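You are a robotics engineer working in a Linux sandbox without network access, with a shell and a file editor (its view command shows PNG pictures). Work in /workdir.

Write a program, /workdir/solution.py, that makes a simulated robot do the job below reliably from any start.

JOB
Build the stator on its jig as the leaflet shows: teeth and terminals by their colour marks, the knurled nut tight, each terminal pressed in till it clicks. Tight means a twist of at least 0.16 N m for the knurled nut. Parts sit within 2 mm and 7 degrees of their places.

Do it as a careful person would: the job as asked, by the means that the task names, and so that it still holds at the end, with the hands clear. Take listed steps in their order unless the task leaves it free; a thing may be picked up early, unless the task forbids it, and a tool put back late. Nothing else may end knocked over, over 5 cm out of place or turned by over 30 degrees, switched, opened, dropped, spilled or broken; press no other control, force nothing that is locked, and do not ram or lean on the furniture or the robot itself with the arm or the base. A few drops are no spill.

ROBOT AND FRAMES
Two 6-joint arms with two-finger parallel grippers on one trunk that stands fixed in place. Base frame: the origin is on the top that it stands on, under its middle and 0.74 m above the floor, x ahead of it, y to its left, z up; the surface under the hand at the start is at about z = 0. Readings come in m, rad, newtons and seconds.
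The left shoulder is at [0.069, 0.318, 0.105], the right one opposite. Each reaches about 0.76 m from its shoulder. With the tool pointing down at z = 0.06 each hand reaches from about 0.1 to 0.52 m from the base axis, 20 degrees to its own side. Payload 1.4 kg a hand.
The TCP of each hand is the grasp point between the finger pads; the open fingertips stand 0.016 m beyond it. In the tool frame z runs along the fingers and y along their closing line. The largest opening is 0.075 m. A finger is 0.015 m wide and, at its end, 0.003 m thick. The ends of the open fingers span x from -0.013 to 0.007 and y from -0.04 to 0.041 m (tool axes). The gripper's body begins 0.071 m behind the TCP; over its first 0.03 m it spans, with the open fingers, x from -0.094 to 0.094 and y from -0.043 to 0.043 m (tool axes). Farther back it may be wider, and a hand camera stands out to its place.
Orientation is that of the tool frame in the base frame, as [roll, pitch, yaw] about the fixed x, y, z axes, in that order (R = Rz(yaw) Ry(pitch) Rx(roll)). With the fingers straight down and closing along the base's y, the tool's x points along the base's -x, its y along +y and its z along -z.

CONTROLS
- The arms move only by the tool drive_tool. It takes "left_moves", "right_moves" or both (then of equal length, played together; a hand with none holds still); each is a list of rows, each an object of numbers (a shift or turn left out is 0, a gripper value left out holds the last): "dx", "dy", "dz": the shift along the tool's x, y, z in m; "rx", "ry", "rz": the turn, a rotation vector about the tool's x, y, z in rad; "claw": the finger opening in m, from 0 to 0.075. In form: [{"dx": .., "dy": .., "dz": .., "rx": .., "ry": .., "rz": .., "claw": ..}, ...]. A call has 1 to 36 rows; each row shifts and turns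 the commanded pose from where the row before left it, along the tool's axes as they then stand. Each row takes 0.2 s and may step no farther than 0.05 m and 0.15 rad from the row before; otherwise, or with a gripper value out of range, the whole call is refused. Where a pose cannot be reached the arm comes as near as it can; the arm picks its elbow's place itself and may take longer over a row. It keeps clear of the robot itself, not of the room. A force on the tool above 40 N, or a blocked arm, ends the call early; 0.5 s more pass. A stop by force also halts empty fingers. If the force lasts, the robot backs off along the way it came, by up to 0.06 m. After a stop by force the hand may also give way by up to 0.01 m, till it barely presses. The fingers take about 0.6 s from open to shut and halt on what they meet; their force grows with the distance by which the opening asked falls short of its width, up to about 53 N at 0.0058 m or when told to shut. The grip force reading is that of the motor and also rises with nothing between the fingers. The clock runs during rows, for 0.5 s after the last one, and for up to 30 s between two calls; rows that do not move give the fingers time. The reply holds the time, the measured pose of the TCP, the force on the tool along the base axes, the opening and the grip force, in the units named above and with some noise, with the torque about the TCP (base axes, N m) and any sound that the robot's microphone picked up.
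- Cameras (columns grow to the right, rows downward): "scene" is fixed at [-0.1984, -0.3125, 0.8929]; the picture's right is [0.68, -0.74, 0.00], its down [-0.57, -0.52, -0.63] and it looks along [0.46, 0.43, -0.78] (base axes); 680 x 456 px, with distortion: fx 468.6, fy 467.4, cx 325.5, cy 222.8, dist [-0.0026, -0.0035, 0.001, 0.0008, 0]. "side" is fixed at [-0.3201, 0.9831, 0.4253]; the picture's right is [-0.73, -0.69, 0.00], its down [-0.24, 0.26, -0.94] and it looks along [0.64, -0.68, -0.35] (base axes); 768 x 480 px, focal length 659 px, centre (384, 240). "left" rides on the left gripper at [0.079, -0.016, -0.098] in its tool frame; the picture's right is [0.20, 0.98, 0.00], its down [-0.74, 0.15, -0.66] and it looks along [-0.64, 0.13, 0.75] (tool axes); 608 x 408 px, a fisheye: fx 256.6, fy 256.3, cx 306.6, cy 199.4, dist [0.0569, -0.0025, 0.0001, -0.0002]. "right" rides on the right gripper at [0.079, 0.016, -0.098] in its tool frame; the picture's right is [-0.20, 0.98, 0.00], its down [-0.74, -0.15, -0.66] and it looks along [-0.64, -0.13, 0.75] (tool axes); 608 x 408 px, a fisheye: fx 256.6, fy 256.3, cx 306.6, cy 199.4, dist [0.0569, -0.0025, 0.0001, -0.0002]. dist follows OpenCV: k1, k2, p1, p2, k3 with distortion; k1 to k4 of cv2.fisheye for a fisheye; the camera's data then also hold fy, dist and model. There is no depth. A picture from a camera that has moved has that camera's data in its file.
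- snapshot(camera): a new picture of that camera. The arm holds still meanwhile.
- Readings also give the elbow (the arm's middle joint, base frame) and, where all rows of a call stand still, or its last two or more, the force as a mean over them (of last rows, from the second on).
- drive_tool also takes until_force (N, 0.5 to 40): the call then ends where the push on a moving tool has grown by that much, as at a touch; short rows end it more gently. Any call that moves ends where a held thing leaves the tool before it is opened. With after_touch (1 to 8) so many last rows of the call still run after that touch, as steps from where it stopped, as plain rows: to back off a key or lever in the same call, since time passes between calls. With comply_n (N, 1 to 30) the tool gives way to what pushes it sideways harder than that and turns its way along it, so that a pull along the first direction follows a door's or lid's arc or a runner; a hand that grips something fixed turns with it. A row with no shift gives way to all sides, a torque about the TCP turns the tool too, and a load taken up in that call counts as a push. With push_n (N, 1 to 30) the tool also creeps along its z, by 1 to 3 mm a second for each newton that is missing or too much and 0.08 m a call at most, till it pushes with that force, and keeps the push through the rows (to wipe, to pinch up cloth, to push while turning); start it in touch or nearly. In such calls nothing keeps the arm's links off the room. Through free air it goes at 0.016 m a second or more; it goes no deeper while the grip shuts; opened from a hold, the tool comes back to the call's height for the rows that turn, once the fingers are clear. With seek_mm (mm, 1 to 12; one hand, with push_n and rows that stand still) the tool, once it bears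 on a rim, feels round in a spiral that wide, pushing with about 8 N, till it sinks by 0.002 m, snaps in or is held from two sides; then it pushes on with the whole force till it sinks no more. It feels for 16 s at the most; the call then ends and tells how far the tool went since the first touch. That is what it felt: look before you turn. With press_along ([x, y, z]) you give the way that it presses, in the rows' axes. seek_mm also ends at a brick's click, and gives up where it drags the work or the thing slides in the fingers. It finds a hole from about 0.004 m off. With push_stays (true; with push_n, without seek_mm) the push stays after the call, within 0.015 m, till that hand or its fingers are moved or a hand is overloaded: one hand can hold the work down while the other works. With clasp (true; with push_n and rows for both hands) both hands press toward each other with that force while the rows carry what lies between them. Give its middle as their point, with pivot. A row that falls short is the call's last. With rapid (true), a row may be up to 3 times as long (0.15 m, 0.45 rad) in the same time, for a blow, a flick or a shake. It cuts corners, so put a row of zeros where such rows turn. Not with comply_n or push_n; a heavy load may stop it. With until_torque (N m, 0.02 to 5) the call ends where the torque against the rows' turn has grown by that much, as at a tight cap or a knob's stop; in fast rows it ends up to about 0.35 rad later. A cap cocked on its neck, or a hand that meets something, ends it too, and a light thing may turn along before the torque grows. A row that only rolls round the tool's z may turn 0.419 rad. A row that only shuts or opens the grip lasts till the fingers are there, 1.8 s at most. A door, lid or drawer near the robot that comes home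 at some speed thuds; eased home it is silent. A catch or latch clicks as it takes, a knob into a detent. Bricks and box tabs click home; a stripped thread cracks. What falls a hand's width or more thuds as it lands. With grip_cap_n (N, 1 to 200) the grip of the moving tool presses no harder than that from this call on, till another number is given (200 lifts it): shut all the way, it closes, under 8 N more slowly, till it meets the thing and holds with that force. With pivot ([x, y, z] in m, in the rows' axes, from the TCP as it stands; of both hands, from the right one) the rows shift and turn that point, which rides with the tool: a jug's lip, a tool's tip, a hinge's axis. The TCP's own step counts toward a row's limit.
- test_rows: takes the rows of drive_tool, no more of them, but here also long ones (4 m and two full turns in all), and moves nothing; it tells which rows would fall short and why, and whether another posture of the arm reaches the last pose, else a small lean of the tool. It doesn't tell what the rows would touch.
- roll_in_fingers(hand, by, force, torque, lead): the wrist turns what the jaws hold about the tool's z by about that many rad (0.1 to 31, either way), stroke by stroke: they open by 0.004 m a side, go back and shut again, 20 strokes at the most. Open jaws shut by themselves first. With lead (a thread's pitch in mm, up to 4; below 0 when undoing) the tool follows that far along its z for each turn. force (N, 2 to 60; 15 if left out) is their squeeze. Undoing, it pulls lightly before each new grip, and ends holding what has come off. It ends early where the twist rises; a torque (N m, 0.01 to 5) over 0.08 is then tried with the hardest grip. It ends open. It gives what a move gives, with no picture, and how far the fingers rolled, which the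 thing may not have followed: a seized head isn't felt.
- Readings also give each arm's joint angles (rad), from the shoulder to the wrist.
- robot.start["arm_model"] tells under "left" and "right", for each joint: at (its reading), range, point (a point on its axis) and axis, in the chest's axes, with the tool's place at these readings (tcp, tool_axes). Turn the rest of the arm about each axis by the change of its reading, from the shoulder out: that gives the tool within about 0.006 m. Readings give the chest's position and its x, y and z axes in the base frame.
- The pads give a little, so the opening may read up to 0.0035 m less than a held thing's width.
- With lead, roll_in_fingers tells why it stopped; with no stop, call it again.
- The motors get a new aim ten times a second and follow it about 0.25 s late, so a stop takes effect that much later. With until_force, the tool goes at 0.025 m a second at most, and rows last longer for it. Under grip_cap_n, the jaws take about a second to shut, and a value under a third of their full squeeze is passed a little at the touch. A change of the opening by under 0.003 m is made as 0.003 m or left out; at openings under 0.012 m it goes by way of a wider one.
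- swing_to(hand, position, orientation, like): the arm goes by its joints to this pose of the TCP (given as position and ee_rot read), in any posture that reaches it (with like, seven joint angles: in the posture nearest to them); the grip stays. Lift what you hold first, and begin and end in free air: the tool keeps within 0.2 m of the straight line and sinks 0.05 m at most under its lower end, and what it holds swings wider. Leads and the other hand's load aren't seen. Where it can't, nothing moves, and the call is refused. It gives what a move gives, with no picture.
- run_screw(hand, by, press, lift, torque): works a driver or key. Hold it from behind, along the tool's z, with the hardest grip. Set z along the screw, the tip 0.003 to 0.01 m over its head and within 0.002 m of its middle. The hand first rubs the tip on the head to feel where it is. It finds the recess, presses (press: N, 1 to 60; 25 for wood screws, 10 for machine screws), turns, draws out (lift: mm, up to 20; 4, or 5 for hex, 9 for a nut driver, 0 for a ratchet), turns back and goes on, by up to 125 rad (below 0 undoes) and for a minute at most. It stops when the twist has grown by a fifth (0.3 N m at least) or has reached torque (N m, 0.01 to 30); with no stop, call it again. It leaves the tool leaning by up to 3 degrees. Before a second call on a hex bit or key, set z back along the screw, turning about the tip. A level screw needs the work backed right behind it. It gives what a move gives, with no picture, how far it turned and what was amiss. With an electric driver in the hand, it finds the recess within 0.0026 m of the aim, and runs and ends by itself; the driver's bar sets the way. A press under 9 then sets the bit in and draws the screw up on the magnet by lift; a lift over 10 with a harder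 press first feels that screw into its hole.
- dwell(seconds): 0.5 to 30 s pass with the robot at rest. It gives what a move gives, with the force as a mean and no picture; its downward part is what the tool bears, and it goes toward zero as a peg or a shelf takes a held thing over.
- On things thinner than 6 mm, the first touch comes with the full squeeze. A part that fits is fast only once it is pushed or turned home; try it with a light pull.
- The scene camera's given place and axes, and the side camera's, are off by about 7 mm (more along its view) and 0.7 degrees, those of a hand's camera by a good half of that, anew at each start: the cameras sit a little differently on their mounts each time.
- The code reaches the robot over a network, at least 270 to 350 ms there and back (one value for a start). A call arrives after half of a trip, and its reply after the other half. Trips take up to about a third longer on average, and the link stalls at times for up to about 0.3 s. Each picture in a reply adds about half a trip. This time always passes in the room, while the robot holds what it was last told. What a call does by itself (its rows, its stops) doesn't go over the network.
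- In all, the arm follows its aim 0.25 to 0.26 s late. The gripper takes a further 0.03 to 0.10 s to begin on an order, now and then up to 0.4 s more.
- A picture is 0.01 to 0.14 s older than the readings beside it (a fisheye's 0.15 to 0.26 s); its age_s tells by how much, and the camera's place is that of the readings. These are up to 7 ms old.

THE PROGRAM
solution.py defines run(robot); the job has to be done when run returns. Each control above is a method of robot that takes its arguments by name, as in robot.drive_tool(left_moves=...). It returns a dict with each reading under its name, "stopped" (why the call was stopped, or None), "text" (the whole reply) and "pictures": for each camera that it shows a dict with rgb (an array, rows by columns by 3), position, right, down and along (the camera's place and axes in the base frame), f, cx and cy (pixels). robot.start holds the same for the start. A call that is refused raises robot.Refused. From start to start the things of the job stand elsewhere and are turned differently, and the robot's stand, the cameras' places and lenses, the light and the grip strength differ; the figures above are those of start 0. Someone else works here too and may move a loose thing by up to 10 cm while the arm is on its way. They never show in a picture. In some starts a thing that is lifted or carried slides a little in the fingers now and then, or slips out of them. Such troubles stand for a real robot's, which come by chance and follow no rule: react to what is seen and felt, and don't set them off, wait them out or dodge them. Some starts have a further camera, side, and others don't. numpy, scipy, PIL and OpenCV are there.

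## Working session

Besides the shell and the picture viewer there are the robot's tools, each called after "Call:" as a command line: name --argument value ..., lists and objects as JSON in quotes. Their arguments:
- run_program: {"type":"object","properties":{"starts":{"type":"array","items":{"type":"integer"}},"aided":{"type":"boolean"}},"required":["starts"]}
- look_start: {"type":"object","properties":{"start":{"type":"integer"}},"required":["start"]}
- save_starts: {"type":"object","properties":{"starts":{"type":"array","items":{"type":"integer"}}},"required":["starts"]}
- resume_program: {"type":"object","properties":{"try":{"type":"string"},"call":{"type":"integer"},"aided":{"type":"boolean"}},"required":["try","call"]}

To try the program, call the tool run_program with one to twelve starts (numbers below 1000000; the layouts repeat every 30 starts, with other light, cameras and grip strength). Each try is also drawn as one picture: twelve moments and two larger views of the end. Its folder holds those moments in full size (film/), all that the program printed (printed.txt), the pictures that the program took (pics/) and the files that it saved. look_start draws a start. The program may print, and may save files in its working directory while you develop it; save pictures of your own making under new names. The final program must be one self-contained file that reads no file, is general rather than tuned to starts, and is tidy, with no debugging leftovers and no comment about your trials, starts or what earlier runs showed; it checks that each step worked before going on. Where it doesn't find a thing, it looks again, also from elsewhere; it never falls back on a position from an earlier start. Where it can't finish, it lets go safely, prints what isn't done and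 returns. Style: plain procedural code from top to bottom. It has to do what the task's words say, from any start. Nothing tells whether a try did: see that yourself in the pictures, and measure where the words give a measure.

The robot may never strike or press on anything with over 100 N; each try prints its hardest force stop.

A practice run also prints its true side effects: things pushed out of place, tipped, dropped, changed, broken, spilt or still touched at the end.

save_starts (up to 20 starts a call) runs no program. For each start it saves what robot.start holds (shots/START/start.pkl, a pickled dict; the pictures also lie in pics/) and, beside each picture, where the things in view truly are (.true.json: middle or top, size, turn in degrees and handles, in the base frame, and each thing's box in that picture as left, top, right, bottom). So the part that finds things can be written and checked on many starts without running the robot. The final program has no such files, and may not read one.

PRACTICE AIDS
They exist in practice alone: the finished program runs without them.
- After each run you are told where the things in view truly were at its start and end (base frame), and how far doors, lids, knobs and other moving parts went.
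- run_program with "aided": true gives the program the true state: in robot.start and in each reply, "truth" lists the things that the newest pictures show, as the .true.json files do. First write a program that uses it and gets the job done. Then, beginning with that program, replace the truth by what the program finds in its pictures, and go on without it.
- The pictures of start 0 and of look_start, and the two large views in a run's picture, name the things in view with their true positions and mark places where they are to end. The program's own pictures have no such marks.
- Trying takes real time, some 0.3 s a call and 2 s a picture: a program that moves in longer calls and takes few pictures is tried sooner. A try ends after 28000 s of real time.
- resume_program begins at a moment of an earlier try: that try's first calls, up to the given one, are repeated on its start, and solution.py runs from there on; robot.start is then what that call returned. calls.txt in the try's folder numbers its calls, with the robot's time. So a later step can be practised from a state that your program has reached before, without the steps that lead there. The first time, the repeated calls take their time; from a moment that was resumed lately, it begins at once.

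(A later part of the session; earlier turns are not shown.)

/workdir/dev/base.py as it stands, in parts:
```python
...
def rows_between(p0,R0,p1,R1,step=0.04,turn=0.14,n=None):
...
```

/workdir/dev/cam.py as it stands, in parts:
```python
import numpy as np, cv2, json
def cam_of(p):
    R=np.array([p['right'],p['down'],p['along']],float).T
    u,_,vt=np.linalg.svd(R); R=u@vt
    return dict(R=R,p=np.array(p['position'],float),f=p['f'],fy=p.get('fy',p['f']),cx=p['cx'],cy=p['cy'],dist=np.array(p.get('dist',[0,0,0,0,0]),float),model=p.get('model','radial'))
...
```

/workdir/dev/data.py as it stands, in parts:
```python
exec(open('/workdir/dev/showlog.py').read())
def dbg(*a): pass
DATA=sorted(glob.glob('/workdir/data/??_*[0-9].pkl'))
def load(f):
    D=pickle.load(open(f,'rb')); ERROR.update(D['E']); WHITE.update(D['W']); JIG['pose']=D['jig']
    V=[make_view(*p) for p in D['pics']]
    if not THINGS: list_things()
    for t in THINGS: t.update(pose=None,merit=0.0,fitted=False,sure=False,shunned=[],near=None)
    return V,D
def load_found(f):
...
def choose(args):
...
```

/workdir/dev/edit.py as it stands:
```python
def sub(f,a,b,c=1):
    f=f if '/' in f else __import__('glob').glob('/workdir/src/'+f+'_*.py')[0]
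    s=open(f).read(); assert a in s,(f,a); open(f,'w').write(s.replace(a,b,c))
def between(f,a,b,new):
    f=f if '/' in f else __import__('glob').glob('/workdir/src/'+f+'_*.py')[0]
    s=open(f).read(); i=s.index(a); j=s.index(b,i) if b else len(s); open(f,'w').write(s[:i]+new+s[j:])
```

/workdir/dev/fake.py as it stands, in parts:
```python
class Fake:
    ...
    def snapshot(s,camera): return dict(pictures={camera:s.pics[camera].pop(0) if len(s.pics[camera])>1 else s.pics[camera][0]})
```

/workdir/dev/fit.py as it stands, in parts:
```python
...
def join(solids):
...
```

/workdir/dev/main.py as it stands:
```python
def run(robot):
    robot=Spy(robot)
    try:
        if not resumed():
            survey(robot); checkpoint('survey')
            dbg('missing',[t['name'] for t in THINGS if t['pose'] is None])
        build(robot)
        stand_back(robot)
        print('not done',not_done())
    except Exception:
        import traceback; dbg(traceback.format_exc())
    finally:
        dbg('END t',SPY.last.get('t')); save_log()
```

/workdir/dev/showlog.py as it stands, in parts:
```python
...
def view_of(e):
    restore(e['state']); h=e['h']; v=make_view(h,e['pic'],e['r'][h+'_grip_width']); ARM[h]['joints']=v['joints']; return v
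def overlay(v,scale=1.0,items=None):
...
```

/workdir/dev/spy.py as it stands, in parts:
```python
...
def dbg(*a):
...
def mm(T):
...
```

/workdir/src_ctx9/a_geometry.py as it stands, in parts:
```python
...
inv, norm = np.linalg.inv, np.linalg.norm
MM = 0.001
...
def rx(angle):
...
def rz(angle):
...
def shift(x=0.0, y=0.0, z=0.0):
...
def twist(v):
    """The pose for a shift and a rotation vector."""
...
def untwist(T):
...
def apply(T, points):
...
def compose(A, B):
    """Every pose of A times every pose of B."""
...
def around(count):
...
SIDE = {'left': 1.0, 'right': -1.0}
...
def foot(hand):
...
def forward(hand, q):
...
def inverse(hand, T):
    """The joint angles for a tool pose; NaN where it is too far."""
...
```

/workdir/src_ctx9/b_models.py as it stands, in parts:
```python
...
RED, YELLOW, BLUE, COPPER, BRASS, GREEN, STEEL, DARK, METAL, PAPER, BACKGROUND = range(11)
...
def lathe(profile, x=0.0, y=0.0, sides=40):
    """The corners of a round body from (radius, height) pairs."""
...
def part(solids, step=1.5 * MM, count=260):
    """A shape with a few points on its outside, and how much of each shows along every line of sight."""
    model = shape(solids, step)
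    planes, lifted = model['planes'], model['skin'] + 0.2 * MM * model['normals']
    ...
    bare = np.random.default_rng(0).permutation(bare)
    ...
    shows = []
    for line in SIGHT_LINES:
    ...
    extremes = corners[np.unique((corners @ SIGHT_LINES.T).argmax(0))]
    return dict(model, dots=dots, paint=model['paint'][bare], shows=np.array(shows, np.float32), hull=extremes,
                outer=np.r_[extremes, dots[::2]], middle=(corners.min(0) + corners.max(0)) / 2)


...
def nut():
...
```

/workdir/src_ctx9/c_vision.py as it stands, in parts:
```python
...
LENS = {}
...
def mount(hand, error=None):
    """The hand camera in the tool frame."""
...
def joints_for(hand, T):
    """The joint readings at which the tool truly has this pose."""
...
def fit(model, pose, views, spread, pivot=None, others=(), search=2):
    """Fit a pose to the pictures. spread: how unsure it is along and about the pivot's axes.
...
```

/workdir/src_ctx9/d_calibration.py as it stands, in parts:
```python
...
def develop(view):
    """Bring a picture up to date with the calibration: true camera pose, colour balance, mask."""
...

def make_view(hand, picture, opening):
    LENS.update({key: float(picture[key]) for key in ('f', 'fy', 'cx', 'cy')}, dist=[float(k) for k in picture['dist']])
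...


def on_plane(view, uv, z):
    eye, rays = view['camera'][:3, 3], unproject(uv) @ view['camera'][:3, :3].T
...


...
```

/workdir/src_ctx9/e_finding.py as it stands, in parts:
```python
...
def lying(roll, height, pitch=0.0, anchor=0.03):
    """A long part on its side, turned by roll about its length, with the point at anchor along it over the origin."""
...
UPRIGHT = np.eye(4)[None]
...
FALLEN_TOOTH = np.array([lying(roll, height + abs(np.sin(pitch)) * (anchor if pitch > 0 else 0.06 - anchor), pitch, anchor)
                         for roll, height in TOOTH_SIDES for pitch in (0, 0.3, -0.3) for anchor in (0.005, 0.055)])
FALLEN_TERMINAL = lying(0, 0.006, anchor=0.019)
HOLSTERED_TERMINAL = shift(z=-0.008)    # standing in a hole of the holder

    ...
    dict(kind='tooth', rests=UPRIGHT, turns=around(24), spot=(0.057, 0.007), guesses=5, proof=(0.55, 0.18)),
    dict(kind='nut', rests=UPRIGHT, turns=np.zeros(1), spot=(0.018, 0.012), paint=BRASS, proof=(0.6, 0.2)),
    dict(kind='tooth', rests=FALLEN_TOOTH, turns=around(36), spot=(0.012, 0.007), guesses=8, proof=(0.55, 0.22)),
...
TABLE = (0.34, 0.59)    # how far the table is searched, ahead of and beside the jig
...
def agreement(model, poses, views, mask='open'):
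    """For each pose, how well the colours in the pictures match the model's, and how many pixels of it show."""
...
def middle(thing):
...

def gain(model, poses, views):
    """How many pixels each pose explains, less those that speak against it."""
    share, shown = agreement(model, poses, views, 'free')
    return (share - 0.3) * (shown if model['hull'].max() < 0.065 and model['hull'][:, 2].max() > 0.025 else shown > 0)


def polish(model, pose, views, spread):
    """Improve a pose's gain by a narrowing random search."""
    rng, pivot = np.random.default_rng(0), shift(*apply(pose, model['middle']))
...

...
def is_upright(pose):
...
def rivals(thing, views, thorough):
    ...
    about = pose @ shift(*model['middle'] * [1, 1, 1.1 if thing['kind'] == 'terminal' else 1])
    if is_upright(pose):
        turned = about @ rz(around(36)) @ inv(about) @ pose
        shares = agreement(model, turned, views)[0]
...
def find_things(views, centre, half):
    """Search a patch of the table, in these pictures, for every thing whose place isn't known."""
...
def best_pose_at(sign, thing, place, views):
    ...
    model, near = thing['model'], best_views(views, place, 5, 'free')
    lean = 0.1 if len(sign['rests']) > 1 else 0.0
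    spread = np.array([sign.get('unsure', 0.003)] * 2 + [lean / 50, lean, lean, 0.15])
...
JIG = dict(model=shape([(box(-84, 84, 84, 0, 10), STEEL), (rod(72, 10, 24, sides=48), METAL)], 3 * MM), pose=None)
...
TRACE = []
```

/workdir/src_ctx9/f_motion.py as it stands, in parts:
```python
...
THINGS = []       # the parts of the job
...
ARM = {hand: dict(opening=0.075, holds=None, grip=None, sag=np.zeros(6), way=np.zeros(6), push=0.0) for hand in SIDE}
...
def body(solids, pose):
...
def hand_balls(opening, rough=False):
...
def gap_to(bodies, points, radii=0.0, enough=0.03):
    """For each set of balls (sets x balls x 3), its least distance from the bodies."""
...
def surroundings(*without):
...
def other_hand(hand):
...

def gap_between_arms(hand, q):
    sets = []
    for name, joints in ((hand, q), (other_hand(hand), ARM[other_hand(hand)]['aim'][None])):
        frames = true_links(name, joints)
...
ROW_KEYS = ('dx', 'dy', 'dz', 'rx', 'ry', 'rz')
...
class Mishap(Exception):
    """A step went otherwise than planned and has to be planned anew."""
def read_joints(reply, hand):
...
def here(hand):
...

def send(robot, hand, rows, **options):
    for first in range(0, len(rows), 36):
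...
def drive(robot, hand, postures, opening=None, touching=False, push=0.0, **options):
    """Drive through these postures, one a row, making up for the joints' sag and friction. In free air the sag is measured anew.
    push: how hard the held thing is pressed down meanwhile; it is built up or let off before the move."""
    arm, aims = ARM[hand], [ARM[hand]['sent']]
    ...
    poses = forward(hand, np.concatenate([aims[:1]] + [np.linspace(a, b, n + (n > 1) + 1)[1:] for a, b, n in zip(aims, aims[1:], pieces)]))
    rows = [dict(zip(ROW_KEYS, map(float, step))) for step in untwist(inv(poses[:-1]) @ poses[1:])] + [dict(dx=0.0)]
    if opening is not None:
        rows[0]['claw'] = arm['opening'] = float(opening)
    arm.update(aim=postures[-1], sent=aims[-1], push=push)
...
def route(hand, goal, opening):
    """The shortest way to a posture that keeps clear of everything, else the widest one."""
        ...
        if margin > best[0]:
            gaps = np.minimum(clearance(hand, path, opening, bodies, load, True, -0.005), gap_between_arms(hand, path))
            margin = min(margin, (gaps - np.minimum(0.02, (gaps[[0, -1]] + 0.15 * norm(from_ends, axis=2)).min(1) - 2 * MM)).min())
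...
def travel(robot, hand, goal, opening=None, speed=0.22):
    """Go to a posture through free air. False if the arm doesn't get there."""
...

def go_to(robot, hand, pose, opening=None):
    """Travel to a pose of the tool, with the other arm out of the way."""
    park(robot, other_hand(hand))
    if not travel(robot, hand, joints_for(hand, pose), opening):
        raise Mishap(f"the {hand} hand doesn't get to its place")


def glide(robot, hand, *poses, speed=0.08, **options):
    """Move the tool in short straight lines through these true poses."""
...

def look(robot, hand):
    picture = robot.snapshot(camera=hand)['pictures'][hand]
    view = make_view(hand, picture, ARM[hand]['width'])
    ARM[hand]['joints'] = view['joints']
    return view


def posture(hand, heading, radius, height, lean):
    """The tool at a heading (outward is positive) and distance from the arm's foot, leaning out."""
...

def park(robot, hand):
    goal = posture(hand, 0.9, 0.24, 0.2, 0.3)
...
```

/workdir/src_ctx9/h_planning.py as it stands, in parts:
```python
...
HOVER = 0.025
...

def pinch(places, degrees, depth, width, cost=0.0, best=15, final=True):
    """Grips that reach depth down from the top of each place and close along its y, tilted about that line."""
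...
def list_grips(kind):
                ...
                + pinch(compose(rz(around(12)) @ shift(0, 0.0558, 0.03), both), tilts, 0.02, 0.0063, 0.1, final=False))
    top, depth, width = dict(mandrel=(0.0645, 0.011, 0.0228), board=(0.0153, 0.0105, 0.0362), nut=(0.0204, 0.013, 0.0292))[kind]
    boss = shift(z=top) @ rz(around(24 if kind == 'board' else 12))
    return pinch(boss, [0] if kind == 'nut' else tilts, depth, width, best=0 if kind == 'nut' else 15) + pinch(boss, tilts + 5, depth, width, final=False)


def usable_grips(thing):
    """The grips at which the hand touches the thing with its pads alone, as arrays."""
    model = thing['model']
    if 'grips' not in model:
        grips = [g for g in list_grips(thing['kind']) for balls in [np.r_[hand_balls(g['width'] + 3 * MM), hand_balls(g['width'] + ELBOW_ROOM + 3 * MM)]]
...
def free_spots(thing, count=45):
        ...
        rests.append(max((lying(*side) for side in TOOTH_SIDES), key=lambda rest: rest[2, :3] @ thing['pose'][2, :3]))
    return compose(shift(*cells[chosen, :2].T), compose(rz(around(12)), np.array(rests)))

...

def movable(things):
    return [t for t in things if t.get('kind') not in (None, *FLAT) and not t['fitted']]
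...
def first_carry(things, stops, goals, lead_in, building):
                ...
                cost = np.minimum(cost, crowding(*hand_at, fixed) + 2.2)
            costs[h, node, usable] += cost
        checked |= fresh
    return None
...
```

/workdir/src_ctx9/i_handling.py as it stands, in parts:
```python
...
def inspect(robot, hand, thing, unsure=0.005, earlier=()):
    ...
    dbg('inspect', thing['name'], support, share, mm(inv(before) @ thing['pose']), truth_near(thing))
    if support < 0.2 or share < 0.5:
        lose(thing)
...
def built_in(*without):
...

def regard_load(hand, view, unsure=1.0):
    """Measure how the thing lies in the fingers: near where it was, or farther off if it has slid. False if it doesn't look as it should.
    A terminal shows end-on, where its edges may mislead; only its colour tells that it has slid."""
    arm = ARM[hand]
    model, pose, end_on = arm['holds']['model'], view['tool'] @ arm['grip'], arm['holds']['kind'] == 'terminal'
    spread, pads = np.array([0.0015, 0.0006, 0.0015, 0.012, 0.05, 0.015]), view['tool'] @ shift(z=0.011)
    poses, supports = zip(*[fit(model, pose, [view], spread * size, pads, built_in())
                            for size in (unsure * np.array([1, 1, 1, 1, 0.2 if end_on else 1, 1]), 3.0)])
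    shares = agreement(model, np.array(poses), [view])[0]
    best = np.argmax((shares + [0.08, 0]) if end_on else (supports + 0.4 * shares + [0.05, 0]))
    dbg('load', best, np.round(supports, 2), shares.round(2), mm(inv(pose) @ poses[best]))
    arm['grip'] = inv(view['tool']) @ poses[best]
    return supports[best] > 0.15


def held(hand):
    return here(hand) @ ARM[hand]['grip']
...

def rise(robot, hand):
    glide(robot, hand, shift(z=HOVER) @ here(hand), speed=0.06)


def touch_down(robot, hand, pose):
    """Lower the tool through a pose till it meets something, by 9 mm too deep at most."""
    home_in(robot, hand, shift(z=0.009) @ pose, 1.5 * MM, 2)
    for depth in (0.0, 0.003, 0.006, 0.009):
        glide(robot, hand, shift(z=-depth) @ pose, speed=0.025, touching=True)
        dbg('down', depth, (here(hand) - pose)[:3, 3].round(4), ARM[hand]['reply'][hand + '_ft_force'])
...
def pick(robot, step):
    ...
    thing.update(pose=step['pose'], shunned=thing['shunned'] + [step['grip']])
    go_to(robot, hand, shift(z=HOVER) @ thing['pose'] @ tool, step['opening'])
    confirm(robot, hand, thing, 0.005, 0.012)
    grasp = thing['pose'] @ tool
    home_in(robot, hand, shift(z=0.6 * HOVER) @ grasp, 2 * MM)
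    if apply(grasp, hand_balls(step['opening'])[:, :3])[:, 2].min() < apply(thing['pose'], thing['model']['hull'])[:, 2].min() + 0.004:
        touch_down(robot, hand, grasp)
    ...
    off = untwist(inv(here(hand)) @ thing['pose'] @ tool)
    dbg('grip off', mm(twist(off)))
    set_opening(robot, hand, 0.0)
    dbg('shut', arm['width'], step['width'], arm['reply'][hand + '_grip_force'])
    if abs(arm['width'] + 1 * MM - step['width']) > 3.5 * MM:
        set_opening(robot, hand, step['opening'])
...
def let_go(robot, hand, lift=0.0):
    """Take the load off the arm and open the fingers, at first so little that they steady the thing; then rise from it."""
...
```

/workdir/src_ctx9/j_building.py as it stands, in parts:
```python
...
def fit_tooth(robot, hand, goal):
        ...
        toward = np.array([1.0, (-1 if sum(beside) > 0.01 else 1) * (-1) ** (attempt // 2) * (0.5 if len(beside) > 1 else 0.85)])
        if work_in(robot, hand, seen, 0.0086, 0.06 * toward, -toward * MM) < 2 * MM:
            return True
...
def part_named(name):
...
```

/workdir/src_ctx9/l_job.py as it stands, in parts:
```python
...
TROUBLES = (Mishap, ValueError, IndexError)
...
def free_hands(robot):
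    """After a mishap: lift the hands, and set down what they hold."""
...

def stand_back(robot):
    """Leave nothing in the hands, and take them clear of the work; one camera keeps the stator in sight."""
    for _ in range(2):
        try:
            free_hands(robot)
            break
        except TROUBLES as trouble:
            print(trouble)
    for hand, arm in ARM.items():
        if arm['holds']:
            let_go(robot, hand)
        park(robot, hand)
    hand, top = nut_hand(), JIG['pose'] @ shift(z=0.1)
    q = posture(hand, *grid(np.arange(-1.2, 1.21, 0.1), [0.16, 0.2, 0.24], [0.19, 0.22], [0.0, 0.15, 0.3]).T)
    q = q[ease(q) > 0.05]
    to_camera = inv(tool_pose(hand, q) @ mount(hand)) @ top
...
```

```bash
cd /workdir && python3 - <<'E'
import re,glob,numpy as np
R=[]
for f in sorted(glob.glob('runs/03[0-4]*/debug.txt')):
    L=open(f).read().split('\n'); name=''
    for i,l in enumerate(L):
        if 'PLAN' in l: name=' '.join(l.split()[3:5])
        if 'grip off' in l:
            v=[float(x) for x in re.findall(r'-?\d+\.\d',l)]
            nxt=' '.join(L[i+1:i+5]); R.append((np.hypot(v[0],v[2]),f[5:16],l,name,'BAD' if 'MISHAP' in nxt else ''))
print(len(R),np.percentile([r[0] for r in R],[50,90,95]))
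for r in sorted(R)[-28:]: print(round(r[0],1),*r[1:])
E
```

```text
220 [1.3        3.05822525 3.39487318]
3.0 034_start36 [973] grip off (-2.1 0.6 -2.1 | 0.4 -0.4 1.1) blue tooth 
3.0 034_start36 [144] grip off (-2.0 -2.2 -2.2 | -0.1 0.2 1.2) red tooth 
3.0 032_start7/ [315] grip off (3.0 -1.5 0.0 | 0.6 0.3 2.0) blue tooth 
3.0 032_start4/ [389] grip off (0.3 0.0 -3.0 | 0.3 -0.1 0.6) sleeve [0.417 
3.0 032_start8/ [512] grip off (0.4 -0.7 -3.0 | 0.5 -0.1 0.0) sleeve [0.278 
3.1 032_start7/ [360] grip off (-2.6 -0.4 1.6 | 0.6 -0.7 0.2) blue tooth 
3.1 032_start6/ [142] grip off (3.1 1.3 0.2 | -1.1 0.4 -0.5) red tooth 
3.1 032_start7/ [665] grip off (0.2 1.0 -3.1 | -0.4 -0.0 0.1) yellow terminal 
3.1 034_start36 [383] grip off (-2.0 -0.0 -2.4 | 0.5 1.1 -0.2) yellow tooth 
3.2 034_start38 [484] grip off (3.0 -7.4 1.0 | -9.0 -2.0 6.7) blue tooth BAD
3.2 032_start4/ [286] grip off (2.2 -0.1 -2.3 | 0.5 -0.1 1.5) blue tooth 
3.2 034_start36 [707] grip off (-2.1 0.7 -2.4 | 0.6 0.0 1.1) blue tooth 
3.2 034_start40 [800] grip off (-0.1 1.1 -3.2 | -0.2 0.2 -0.6) yellow terminal 
3.2 034_start36 [1317] grip off (-1.6 -1.5 -2.8 | 0.5 0.2 1.2) blue tooth 
3.3 034_start36 [575] grip off (-3.2 0.3 -0.6 | 0.2 0.2 0.9) blue tooth 
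3.3 034_start36 [123] grip off (-2.1 -0.3 -2.5 | 0.4 0.1 1.2) red tooth 
3.4 034_start31 [120] grip off (2.8 -5.6 1.9 | 2.1 0.3 -2.1) red tooth 
3.6 034_start38 [531] grip off (-3.0 0.7 -2.0 | 0.4 -0.1 0.0) blue tooth 
3.8 034_start36 [1038] grip off (-2.5 1.2 -2.8 | 0.6 -0.1 1.6) blue tooth 
3.8 034_start36 [74] grip off (-3.6 -2.2 -1.1 | 0.1 0.1 0.5) red tooth 
3.8 034_start36 [509] grip off (-0.8 0.1 -3.7 | 0.5 0.1 1.7) blue tooth 
3.8 034_start38 [312] grip off (0.9 1.4 -3.7 | 0.3 0.2 0.2) yellow tooth 
4.3 034_start40 [886] grip off (2.3 -0.4 -3.6 | -0.2 -0.1 -0.4) red terminal 
7.0 034_start31 [384] grip off (1.1 -3.0 6.9 | 0.1 -0.0 1.0) blue tooth BAD
7.3 034_start38 [791] grip off (-1.6 -3.6 7.1 | 0.3 0.6 -0.0) blue terminal BAD
10.5 034_start40 [168] grip off (7.5 0.2 7.4 | 0.3 -0.1 -0.2) red tooth BAD
27.3 032_start6/ [215] grip off (4.7 -0.5 26.9 | -176.0 -3.0 30.0) red tooth BAD
36.9 032_start6/ [173] grip off (1.7 -0.1 36.9 | 4.5 -175.1 2.8) red tooth BAD
```

```bash
cd /workdir && cat > /tmp/ed1.py <<'E'
exec(open('/workdir/dev/edit.py').read())
# 1 views from the readings
between('d','def make_view','def on_plane','''def make_view(hand, picture, joints, opening):
    LENS.update({key: float(picture[key]) for key in ('f', 'fy', 'cx', 'cy')}, dist=[float(k) for k in picture['dist']])
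    return develop(dict(hand=hand, rgb=picture['rgb'], joints=joints, opening=opening))


''')
between('f','def look(','def posture','''def look(robot, hand):
    return make_view(hand, robot.snapshot(camera=hand)['pictures'][hand], ARM[hand]['joints'], ARM[hand]['width'])


''')
sub('/workdir/dev/showlog.py',"v=make_view(h,e['pic'],e['r'][h+'_grip_width'])","v=make_view(h,e['pic'],read_joints(e['r'],h),e['r'][h+'_grip_width'])")
sub('/workdir/dev/data.py',"V=[make_view(*p) for p in D['pics']]","V=[make_view(h,p,inverse(h,cam_of(p)@inv(mount(h,np.zeros(17)))),o) for h,p,o in D['pics']]")
sub('/workdir/dev/data.py',"def load(f):","def cam_of(p):\n    C=shift(*p['position']); C[:3,:3]=Rotation.from_matrix(np.array([p['right'],p['down'],p['along']]).T).as_matrix(); return C\ndef load(f):")
# 2
sub('j',"0.06 * toward, -toward * MM) < 2 * MM","0.06 * toward, -toward * MM) < 0.0035")
# claw in mid-travel
sub('f',"rows[0]['claw'] = arm['opening'] = float(opening)","rows[len(rows) // 2]['claw'] = arm['opening'] = float(opening)")
sub('f','''    push: how hard the held thing is pressed down meanwhile; it is built up or let off before the move."""''','''    opening: taken up half way. push: how hard the held thing is pressed down; it is built up or let off before the move."""''')
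# rise clear
between('i','def rise(','def touch_down','''def rise(robot, hand):
    """Lift the hand straight up, till its fingers are above the loose things beside them."""
    tool = here(hand)
    tops = [heights(t).max() for t in movable(surroundings()) if norm((middle(t) - tool[:3, 3])[:2]) < 0.04]
    more = max(tops, default=0.0) + 0.004 - fingertip_height(tool) - HOVER
    glide(robot, hand, *shift(z=HOVER + np.array([0.0, more] if more > 0 else [0.0])) @ tool, speed=0.06)


''')
sub('i','def held(hand):','''def heights(thing):
    return apply(thing['pose'], thing['model']['hull'])[:, 2]


def fingertip_height(tool):
    return apply(tool, hand_balls(0.02)[:, :3])[:, 2].min()


def held(hand):''')
sub('i',"if apply(grasp, hand_balls(step['opening'])[:, :3])[:, 2].min() < apply(thing['pose'], thing['model']['hull'])[:, 2].min() + 0.004:","if fingertip_height(grasp) < heights(thing).min() + 0.004:")
sub('i','''    dbg('grip off', mm(twist(off)))
''','''    dbg('grip off', mm(twist(off)))
    if norm(off[:3]) > 6.5 * MM:
        raise Mishap(f"the fingers don't get round the {thing['name']}")
''')
sub('i','''    go_to(robot, hand, shift(z=HOVER) @ thing['pose'] @ tool, step['opening'])
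''','''    park(robot, other_hand(hand))
    if not allowed(robot, hand, joints_for(hand, shift(z=np.array([HOVER, -0.003])) @ thing['pose'] @ tool)):
        raise Mishap(f"the {hand} arm would meet the robot on its way to the {thing['name']}")
    go_to(robot, hand, shift(z=HOVER) @ thing['pose'] @ tool, step['opening'])
''')
sub('f','''def go_to(''','''def allowed(robot, hand, postures):
    """Whether the robot, which keeps well clear of itself, lets the arm travel to these postures."""
    path = route(hand, postures[0], ARM[hand]['opening'])[0]
    poses = forward(hand, np.r_[[ARM[hand]['sent']], path[np.linspace(0, len(path) - 1, 12).astype(int)[1:]], postures[1:]])
    return 'would meet' not in robot.test_rows(**{hand + '_moves': rows_between(poses)})['text']


def go_to(''')
sub('f',"rows = [dict(zip(ROW_KEYS, map(float, step))) for step in untwist(inv(poses[:-1]) @ poses[1:])] + [dict(dx=0.0)]","rows = rows_between(poses) + [dict(dx=0.0)]")
sub('f','def send(','''def rows_between(poses):
    return [dict(zip(ROW_KEYS, map(float, step))) for step in untwist(inv(poses[:-1]) @ poses[1:])]


def send(''')
# terminal in hand
between('i','def regard_load','def heights','''def regard_load(hand, view, unsure=1.0):
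    """Measure how the thing lies in the fingers: near where it was, or farther off if it has slid. False if it doesn't look as it should.
    A terminal shows end-on, so that its lean can't be told and its edges may mislead; only its colour tells that it has slid."""
    arm = ARM[hand]
    model, pose, end_on = arm['holds']['model'], view['tool'] @ arm['grip'], arm['holds']['kind'] == 'terminal'
    spread = np.r_[0.0015, 0.0006, 0.0015, [0.005] * 3 if end_on else [0.012, 0.05, 0.015]]
    poses, supports = zip(*[fit(model, pose, [view], spread * size, view['tool'] @ shift(z=0.011), built_in()) for size in (unsure, 3.0)])
    shares = agreement(model, np.array(poses), [view])[0]
    best = np.argmax((shares + [0.08, 0]) if end_on else (supports + 0.4 * shares + [0.05, 0]))
    dbg('load', best, np.round(supports, 2), shares.round(2), mm(inv(pose) @ poses[best]))
    arm['grip'] = inv(view['tool']) @ poses[best]
    return supports[best] > 0.15


''')
sub('i',"if support < 0.2 or share < 0.5:","if support < 0.2 or share < max(0.25, 0.75 - support):")
# stand back
between('l','def stand_back','def run(','''def stand_back(robot):
    """Leave nothing in the hands, and take them clear of the work."""
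    for _ in range(2):
        try:
            free_hands(robot)
            break
        except TROUBLES as trouble:
            print(trouble)
    for hand, arm in ARM.items():
        if arm['holds']:
            let_go(robot, hand)
        park(robot, hand)


''')
# guard
sub('f','''def gap_between_arms(hand, q):
    sets = []
    for name, joints in ((hand, q), (other_hand(hand), ARM[other_hand(hand)]['aim'][None])):''','''def gap_between_arms(hand, q, other_q):
    sets = []
    for name, joints in ((hand, q), (other_hand(hand), other_q[None])):''')
sub('f',"gap_between_arms(hand, path))","gap_between_arms(hand, path, ARM[other_hand(hand)]['aim']))")
between('f','def park(',None,'''def parked(hand):
    return posture(hand, 0.9, 0.24, 0.2, 0.3)


def park(robot, hand):
    if np.abs(parked(hand) - ARM[hand]['aim']).max() > 0.05:
        travel(robot, hand, parked(hand))


''')
sub('h','''def movable(things):''','''def nearness_to_robot(hand, q):
    """The cost of postures that the robot may not allow, with the hand near an arm's stand or near the parked arm."""
    balls = hand_balls(0.03, rough=True)
    gaps = np.minimum(gap_to(STAND_GUARDS, apply(forward(hand, q), balls[:, :3]), balls[:, 3]) + 0.003,
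                      gap_between_arms(hand, q, parked(other_hand(hand))) - 0.012)
    return 100 * np.maximum(0.01 - gaps, 0)


def movable(things):''')
sub('h','''def pinch(''','''STAND_GUARDS = [body([(lathe([(20, -108), (40, -92), (50, -65), (50, 65), (40, 92), (20, 108)], sides=12), DARK)],
                     foot(hand) @ shift(z=0.047) @ rx(np.pi / 2)) for hand in SIDE]


def pinch(''')
sub('h','''            costs[h, node, usable] += cost
''','''            costs[h, node, usable] += cost + nearness_to_robot(hand_at[0], hand_at[1][-1])
''')
# the nut on its side or upside down
sub('e','''HOLSTERED_TERMINAL =''','''FALLEN_NUT = lying(0, 0.0146, anchor=0.012)
NUT_RESTS = np.r_[UPRIGHT, [shift(z=0.0204) @ rx(np.pi)], rz(around(12)) @ FALLEN_NUT]
HOLSTERED_TERMINAL =''')
sub('e',"dict(kind='nut', rests=UPRIGHT, turns=np.zeros(1), spot=(0.018, 0.012), paint=BRASS, proof=(0.6, 0.2))","dict(kind='nut', rests=NUT_RESTS, turns=np.zeros(1), spot=(0.018, 0.012), paint=BRASS, guesses=4, proof=(0.6, 0.2))")
sub('e',"lean = 0.1 if len(sign['rests']) > 1 else 0.0","lean = 0.1 if sign['rests'] is FALLEN_TOOTH else 0.0")
sub('e',"    if is_upright(pose):\n        turned","    if is_upright(pose) and thing['kind'] != 'nut':\n        turned")
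between('e','def gain(','def polish','''def gain(model, poses, views):
    """How many pixels each pose explains, less those that speak against it. For a large thing the share alone counts."""
    share, shown = agreement(model, poses, views, 'free')
    small = norm(model['hull'] - model['middle'], axis=1).max() < 0.04
    return (share - 0.3) * (shown if small else shown > 0)


''')
between('h',"    top, depth, width = dict(",'def usable_grips','''    top, depth, width = dict(mandrel=(0.0645, 0.011, 0.0228), board=(0.0153, 0.0105, 0.0362), nut=(0.0204, 0.013, 0.0292))[kind]
    boss = shift(z=top) @ rz(around(24 if kind == 'board' else 12))
    if kind == 'nut':
        either_end = np.r_[boss, rx(np.pi) @ rz(around(12))]
        return pinch(boss, [0], depth, width, best=0) + pinch(either_end, [-40, -35, -15, 5, 15, 25, 35, 50, 55], depth, width, final=False)
    return pinch(boss, tilts, depth, width) + pinch(boss, tilts + 5, depth, width, final=False)


''')
sub('h','''    return compose(shift(*cells[chosen, :2].T)''','''    if thing['kind'] == 'nut' and thing['pose'][2, 2] < -0.5:
        rests.append(FALLEN_NUT)
    return compose(shift(*cells[chosen, :2].T)''')
E
python3 /tmp/ed1.py && ./build.sh dev/spy.py dev/main.py; cat t53.py t56.py; ls data | head -80
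```

```text
2211 solution.py
exec(open('dev/data.py').read())
for f in choose(sys.argv[1:]):
    V,D=load(f); jig=JIG['pose']; t0=time.process_time()
    LEAFLET['pose']=find_leaflet(V,jig); FIXTURES[:]=robot_fixtures()+[JIG,LEAFLET]
    find_things(V,jig[:2,3],TABLE); dt=time.process_time()-t0
    pickle.dump(state(),open(f[:-4]+'.found','wb'))
    def same(t): return [u for u in THINGS if u['pose'] is not None and all(w in t['name'] for w in u['name'].split())]
    T=[t for t in D['truth'] if any(k in t['name'] for k in ('tooth','sleeve','mandrel','board','nut','terminal'))]
    A=np.array([t['centre'] for t in T if same(t)]); B=np.array([min((middle(u) for u in same(t)),key=lambda p:norm(p-t['centre'])) for t in T if same(t)])
    x=least_squares(lambda x:(apply(shift(x[0],x[1])@rz(x[2]),A)-B)[:,:2].ravel(),np.zeros(3),loss='cauchy',f_scale=0.003).x; X=shift(*x[:2])@rz(x[2])
    print(os.path.basename(f)[:-4],round(dt),'s missing',[t['name'] for t in THINGS if t['pose'] is None],'low',[(t['name'],round(float(t['merit']),2)) for t in THINGS if t['merit']<0.6 and t['pose'] is not None and t['kind'] not in FLAT],
          [(t['name'],middle(t).round(3).tolist(),is_upright(t['pose']),round(float(t['merit']),2)) for t in THINGS if t['kind']=='terminal' and t['pose'] is not None and middle(t)[2]>0.011])
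    for t in T:
        c=apply(X,np.array(t['centre'])); u=min(same(t),key=lambda u:norm(middle(u)-c),default=None)
        if u is None or norm(middle(u)-c)>0.008: print('   BAD',t['name'],c.round(3),t['tilt'],u and middle(u).round(3)); continue
        P=u['pose']; dy=(np.degrees(np.arctan2(P[1,0],P[0,0])-x[2])-t['yaw']+180)%360-180
        if 'tooth' in t['name'] and not t['tilt'] and abs(dy)>5: print('   YAW',t['name'],t['centre'],dy)
    if os.environ.get('V'):
        for r in TRACE:
            if os.environ['V'] in r[0]: print('     ',r[0],r[1].round(3),round(r[2],2),round(r[3],2),r[4],r[5],round(r[6]))
    TRACE.clear()
# planner test
exec(open('dev/data.py').read())
def sim(name):
    out=''
    for k in range(6):
        things=loose(name); goals,lead,_=goals_for(things[0])
        p=choose_step(things,goals,lead) if 'choose_step' in globals() else plan(things,goals,lead)
        if p is None:
            t=things[0]; pickle.dump(state(),open('data/fail_%s_%s.state'%(TAG,name.replace(' ','_')),'wb'))
            out+='FAIL'+str([(middle(t).round(3).tolist(),'up' if is_upright(t['pose']) else 'lying') for t in things]); p=dict(thing=t,target=goals[0],final=True)
        else:
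            out+=('' if p['thing']['name']==name else '['+p['thing']['name']+']')+p['hand'][0]+('' if is_upright(p['thing']['pose']) or 'term' in name else '_')+(str(p['grip'][1]) if not p['final'] else '')+('!' if p['room']<0.0119 else '')+('~%d'%round(np.degrees(norm(untwist(p['skew'])[3:]))) if norm(untwist(p['skew']))>0.01 else '')
        p['thing']['pose']=p['target']
        if p['final']: p['thing']['fitted']=True; return out
    return out+'LOOP'
def jiggle():
    j=float(os.environ.get('J',0)); rng=np.random.default_rng(int(os.environ.get('SEED',0)))
    X=shift(*rng.normal(0,j*0.006,2))@rz(rng.normal(0,j*0.015))
    X=shift(*JIG['pose'][:2,3])@X@shift(*-JIG['pose'][:2,3])
    JIG['pose']=X@JIG['pose']; LEAFLET['pose']=X@LEAFLET['pose']
    for t in THINGS:
        if t['pose'] is not None: t['pose']=shift(*rng.normal(0,j*0.001,3)*[1,1,0.5])@X@t['pose']

for f in choose(sys.argv[1:]) if sys.argv[1] not in 'ab' else [f for i,f in enumerate({os.path.basename(f)[:2]:f for f in DATA}.values()) if i%2=='ab'.index(sys.argv[1])]:
    load_found(f); jiggle(); TAG=os.path.basename(f)[:2]; t0=time.process_time(); o=[]
    for name in ORDER:
        while loose(name): o.append(('' if 'tooth' in name else name[0].upper()+':')+sim(name))
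    print(TAG,round(time.process_time()-t0),' '.join(o))
00_009_0.found
00_009_0.pkl
00_010_0.found
00_010_0.pkl
00_013_0.found
00_013_0.pkl
01_008_1.found
01_008_1.pkl
01_013_1.found
01_013_1.pkl
02_009_2.found
02_009_2.pkl
02_010_2.found
02_010_2.pkl
02_013_2.found
02_013_2.pkl
03_008_3.found
03_008_3.pkl
03_032_3.found
03_032_3.pkl
04_008_4.found
04_008_4.pkl
04_032_4.found
04_032_4.pkl
05_013_5.found
05_013_5.pkl
06_008_6.found
06_008_6.pkl
06_032_6.found
06_032_6.pkl
07_009_7.found
07_009_7.pkl
07_032_7.found
07_032_7.pkl
08_009_8.found
08_009_8.pkl
08_032_8.found
08_032_8.pkl
09_013_9.found
09_013_9.pkl
10_009_10.found
10_009_10.pkl
10_032_10.found
10_032_10.pkl
11_033_11.found
11_033_11.pkl
12_009_12.found
12_009_12.pkl
13_009_13.found
13_009_13.pkl
14_009_14.found
14_009_14.pkl
15_009_15.found
15_009_15.pkl
16_009_16.found
16_009_16.pkl
17_009_17.found
17_009_17.pkl
18_033_18.found
18_033_18.pkl
19_009_19.found
19_009_19.pkl
20_033_20.found
20_033_20.pkl
21_033_21.found
21_033_21.pkl
22_033_22.found
22_033_22.pkl
23_033_23.found
23_033_23.pkl
24_033_24.found
24_033_24.pkl
25_033_25.found
25_033_25.pkl
26_033_26.found
26_033_26.pkl
27_033_27.found
27_033_27.pkl
28_033_28.found
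28_033_28.pkl
```

```bash
cd /workdir && cat > t72.py <<'E'
exec(open('dev/data.py').read())
for f in choose(sys.argv[1:]):
    V,D=load(f); load_found(f); nut=part_named('nut'); old=nut['pose']; m=nut['merit']; nut['pose']=None; t0=time.process_time()
    keep=[t for t in THINGS if t['pose'] is None and t is not nut]
    for t in keep: t['kind']+='x'
    find_things(V,JIG['pose'][:2,3],TABLE)
    for t in keep: t['kind']=t['kind'][:-1]
    print(os.path.basename(f)[:-4],round(time.process_time()-t0),round(m,2),None if nut['pose'] is None else (round(nut['merit'],2),((nut['pose']-old)[:3,3]*1e3).round(1),nut['pose'][2,2].round(2)),[(round(r[2],2),round(r[3],2)) for r in TRACE][:4]); TRACE.clear()
E
export OMP_NUM_THREADS=1 OPENBLAS_NUM_THREADS=1; (python3 t72.py a > v/oa.txt 2>&1 & python3 t72.py b > v/ob.txt 2>&1; wait); cat v/oa.txt v/ob.txt | sed 's/np.float64//g; s/np.float32//g' | cut -c1-170; awk '{n=substr($1,2)+0; if(n>=530&&n<=650)print}' runs/034_start31/debug.txt | grep -E "search|inspect|PLAN|MISHAP" | cut -c1-200
```

```text
00_009_0 4 1.2 ((1.2), array([ 0.,  0., -0.]), (1.0)) [((0.97), (0.82)), ((0.96), (0.51)), ((0.93), (0.32))]
00_013_0 4 1.21 ((1.2), array([-0., -0.,  0.]), (1.0)) [((0.95), (0.82)), ((0.96), (0.51)), ((0.96), (0.47)), ((0.87), (0.34))]
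01_013_1 4 1.22 ((1.23), array([-0., -0.,  0.]), (1.0)) [((0.96), (0.53)), ((0.96), (0.85)), ((0.94), (0.53)), ((0.94), (0.5))]
02_010_2 4 1.01 ((1.02), array([-0.1,  0. ,  0. ]), (1.0)) [((0.98), (0.62)), ((0.95), (0.45)), ((0.95), (0.48))]
03_008_3 4 0.85 ((0.86), array([ 0. , -0. , -0.1]), (1.0)) [((0.9), (0.5)), ((0.86), (0.41)), ((0.81), (0.43))]
04_008_4 3 1.04 ((1.05), array([-0., -0.,  0.]), (1.0)) [((0.96), (0.67)), ((0.9), (0.46)), ((0.87), (0.46))]
05_013_5 4 1.07 ((1.06), array([ 0. , -0. , -0.1]), (1.0)) [((0.95), (0.68)), ((0.93), (0.42)), ((0.9), (0.47))]
06_032_6 3 0.87 ((0.87), array([-0.1, -0.1,  0.1]), (1.0)) [((0.97), (0.49)), ((0.94), (0.43)), ((0.92), (0.43))]
07_032_7 4 1.17 ((1.17), array([-0.1,  0.1,  0.1]), (1.0)) [((0.94), (0.8)), ((0.91), (0.5)), ((0.86), (0.51))]
08_032_8 4 1.02 ((1.03), array([-0., -0.,  0.]), (1.0)) [((0.94), (0.66)), ((0.91), (0.45)), ((0.87), (0.45))]
10_009_10 4 1.15 ((1.15), array([-0.,  0., -0.]), (1.0)) [((0.95), (0.77)), ((0.9), (0.57)), ((0.93), (0.49)), ((0.92), (0.53))]
11_033_11 4 1.01 ((1.0), array([-0.1,  0. ,  0. ]), (1.0)) [((0.97), (0.61)), ((0.95), (0.46)), ((0.95), (0.51))]
13_009_13 4 1.12 ((1.12), array([-0.,  0.,  0.]), (1.0)) [((0.96), (0.73)), ((0.95), (0.44)), ((0.92), (0.45))]
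15_009_15 4 1.0 ((1.01), array([ 0.1, -0.1,  0. ]), (1.0)) [((0.91), (0.46)), ((0.95), (0.63)), ((0.86), (0.45))]
17_009_17 4 1.15 ((1.15), array([-0.,  0.,  0.]), (1.0)) [((0.95), (0.77)), ((0.94), (0.5)), ((0.92), (0.5)), ((0.93), (0.49))]
19_009_19 4 1.12 ((1.12), array([-0.,  0.,  0.]), (1.0)) [((0.95), (0.74)), ((0.94), (0.49)), ((0.88), (0.45)), ((0.93), (0.34))]
21_033_21 4 1.07 ((1.07), array([-0.2,  0.1,  0.1]), (1.0)) [((0.96), (0.53)), ((0.97), (0.68)), ((0.94), (0.47))]
23_033_23 4 0.99 ((1.01), array([ 0. , -0.1, -0. ]), (1.0)) [((0.96), (0.62)), ((0.95), (0.46)), ((0.92), (0.47))]
25_033_25 4 0.98 ((0.98), array([-0.,  0.,  0.]), (1.0)) [((0.77), (0.67)), ((0.78), (0.37)), ((0.73), (0.36))]
27_033_27 4 1.03 ((1.03), array([-0.,  0.,  0.]), (1.0)) [((0.97), (0.64)), ((0.95), (0.48)), ((0.96), (0.46))]
29_033_29 4 1.04 ((1.04), array([-0., -0.,  0.]), (1.0)) [((0.98), (0.65)), ((0.95), (0.44)), ((0.95), (0.47))]
00_010_0 4 1.22 ((1.22), array([ 0.,  0., -0.]), (1.0)) [((0.98), (0.83)), ((0.97), (0.53))]
01_008_1 4 1.19 ((1.18), array([-0., -0.,  0.]), (1.0)) [((0.98), (0.79)), ((0.96), (0.44)), ((0.94), (0.48)), ((0.94), (0.46))]
02_009_2 4 1.02 ((1.03), array([ 0. , -0. , -0.1]), (1.0)) [((0.97), (0.64)), ((0.95), (0.48)), ((0.95), (0.45))]
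02_013_2 4 1.03 ((1.03), array([-0.1,  0. ,  0. ]), (1.0)) [((0.97), (0.64)), ((0.95), (0.48)), ((0.93), (0.44))]
03_032_3 4 0.86 ((0.86), array([-0.1, -0.1, -0.1]), (1.0)) [((0.96), (0.48)), ((0.92), (0.44)), ((0.9), (0.42)), ((0.89), (0.39))]
04_032_4 4 1.04 ((1.04), array([-0.1, -0. ,  0.1]), (1.0)) [((0.97), (0.65)), ((0.93), (0.46)), ((0.89), (0.45))]
06_008_6 4 0.89 ((0.89), array([ 0., -0.,  0.]), (1.0)) [((0.97), (0.51)), ((0.94), (0.43)), ((0.93), (0.43))]
07_009_7 4 1.15 ((1.16), array([-0.1,  0.1,  0. ]), (1.0)) [((0.95), (0.78)), ((0.92), (0.49)), ((0.88), (0.46))]
08_009_8 3 1.01 ((1.0), array([-0.,  0., -0.]), (1.0)) [((0.96), (0.62)), ((0.91), (0.49)), ((0.9), (0.43))]
09_013_9 4 1.2 ((1.19), array([-0.,  0., -0.]), (1.0)) [((0.97), (0.81)), ((0.94), (0.43)), ((0.94), (0.46)), ((0.91), (0.36))]
10_032_10 4 1.15 ((1.16), array([-0.1, -0. ,  0. ]), (1.0)) [((0.95), (0.78)), ((0.92), (0.53)), ((0.92), (0.54))]
12_009_12 4 0.96 ((0.97), array([-0.1,  0.1,  0.2]), (1.0)) [((0.93), (0.6)), ((0.9), (0.41)), ((0.92), (0.41)), ((0.87), (0.43))]
14_009_14 4 1.08 ((1.08), array([-0.1, -0. ,  0. ]), (1.0)) [((0.97), (0.69)), ((0.93), (0.48)), ((0.94), (0.47)), ((0.89), (0.34))]
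16_009_16 4 0.97 ((0.96), array([ 0.1, -0. ,  0. ]), (1.0)) [((0.85), (0.62)), ((0.81), (0.46)), ((0.82), (0.46))]
18_033_18 3 1.16 ((1.15), array([ 0.,  0., -0.]), (1.0)) [((0.97), (0.76)), ((0.96), (0.49))]
20_033_20 4 0.78 ((0.78), array([-0.2, -0.1,  0. ]), (1.0)) [((0.83), (0.45)), ((0.77), (0.33)), ((0.77), (0.37))]
22_033_22 4 1.07 ((1.06), array([-0.1,  0. ,  0. ]), (1.0)) [((0.97), (0.67)), ((0.95), (0.49))]
24_033_24 4 1.03 ((1.02), array([-0.4,  0.3,  0.2]), (1.0)) [((0.96), (0.64)), ((0.92), (0.48)), ((0.87), (0.46))]
26_033_26 4 0.89 ((0.88), array([0. , 0.1, 0. ]), (1.0)) [((0.86), (0.54)), ((0.88), (0.39))]
28_033_28 4 1.16 ((1.16), array([-0.1, -0. ,  0. ]), (1.0)) [((0.95), (0.78)), ((0.96), (0.53)), ((0.94), (0.52))]
[534] inspect nut 0.499 0.985 (0.4 -0.2 0.1 | 0.0 0.0 0.6) T[0.172,-0.104,0.01]157/0
[538] MISHAP the nut has slipped out of the fingers
[549] search [('nut', array([ 0.141, -0.117,  0.011]), np.float64(0.59))]
[549] PLAN left nut [ 0.141 -0.117  0.011] up 10 1.1  FINAL
[552] inspect nut 0.207 0.55 (8.7 4.6 2.0 | -0.0 0.0 -1.5) T[0.156,-0.118,0.015]120/90
[556] inspect nut 0.151 0.511 (-1.9 -2.3 1.0 | -0.0 -0.0 -0.1) T[0.156,-0.118,0.015]120/90
[556] MISHAP the nut isn't where it was seen
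[566] search [('nut', array([ 0.137, -0.117,  0.012]), np.float64(0.52))]
[566] PLAN left nut [ 0.137 -0.117  0.012] up 8 1.1  FINAL
[569] inspect nut 0.224 0.6 (6.3 -0.4 -0.7 | -0.0 0.0 0.4) T[0.156,-0.118,0.015]120/90
[574] inspect nut 0.165 0.49 (-1.7 -1.6 1.2 | -0.0 0.0 -0.7) T[0.156,-0.118,0.015]120/90
[574] MISHAP the nut isn't where it was seen
[584] search [('nut', array([ 0.137, -0.116,  0.01 ]), np.float64(0.57))]
[584] PLAN left nut [ 0.137 -0.116  0.01 ] up 0 1.1  FINAL
[587] inspect nut 0.227 0.903 (8.2 1.6 1.5 | 0.0 0.0 0.2) T[0.156,-0.118,0.015]120/90
[592] inspect nut 0.205 0.937 (-0.6 -0.8 0.8 | 0.0 -0.0 -0.8) T[0.156,-0.118,0.015]120/90
[611] MISHAP the nut doesn't sit in its place
[619] search [('nut', False, np.float64(0.57))]
[644] search [('nut', False, np.float64(0.57))]
[644] MISHAP no nut is to be seen
```

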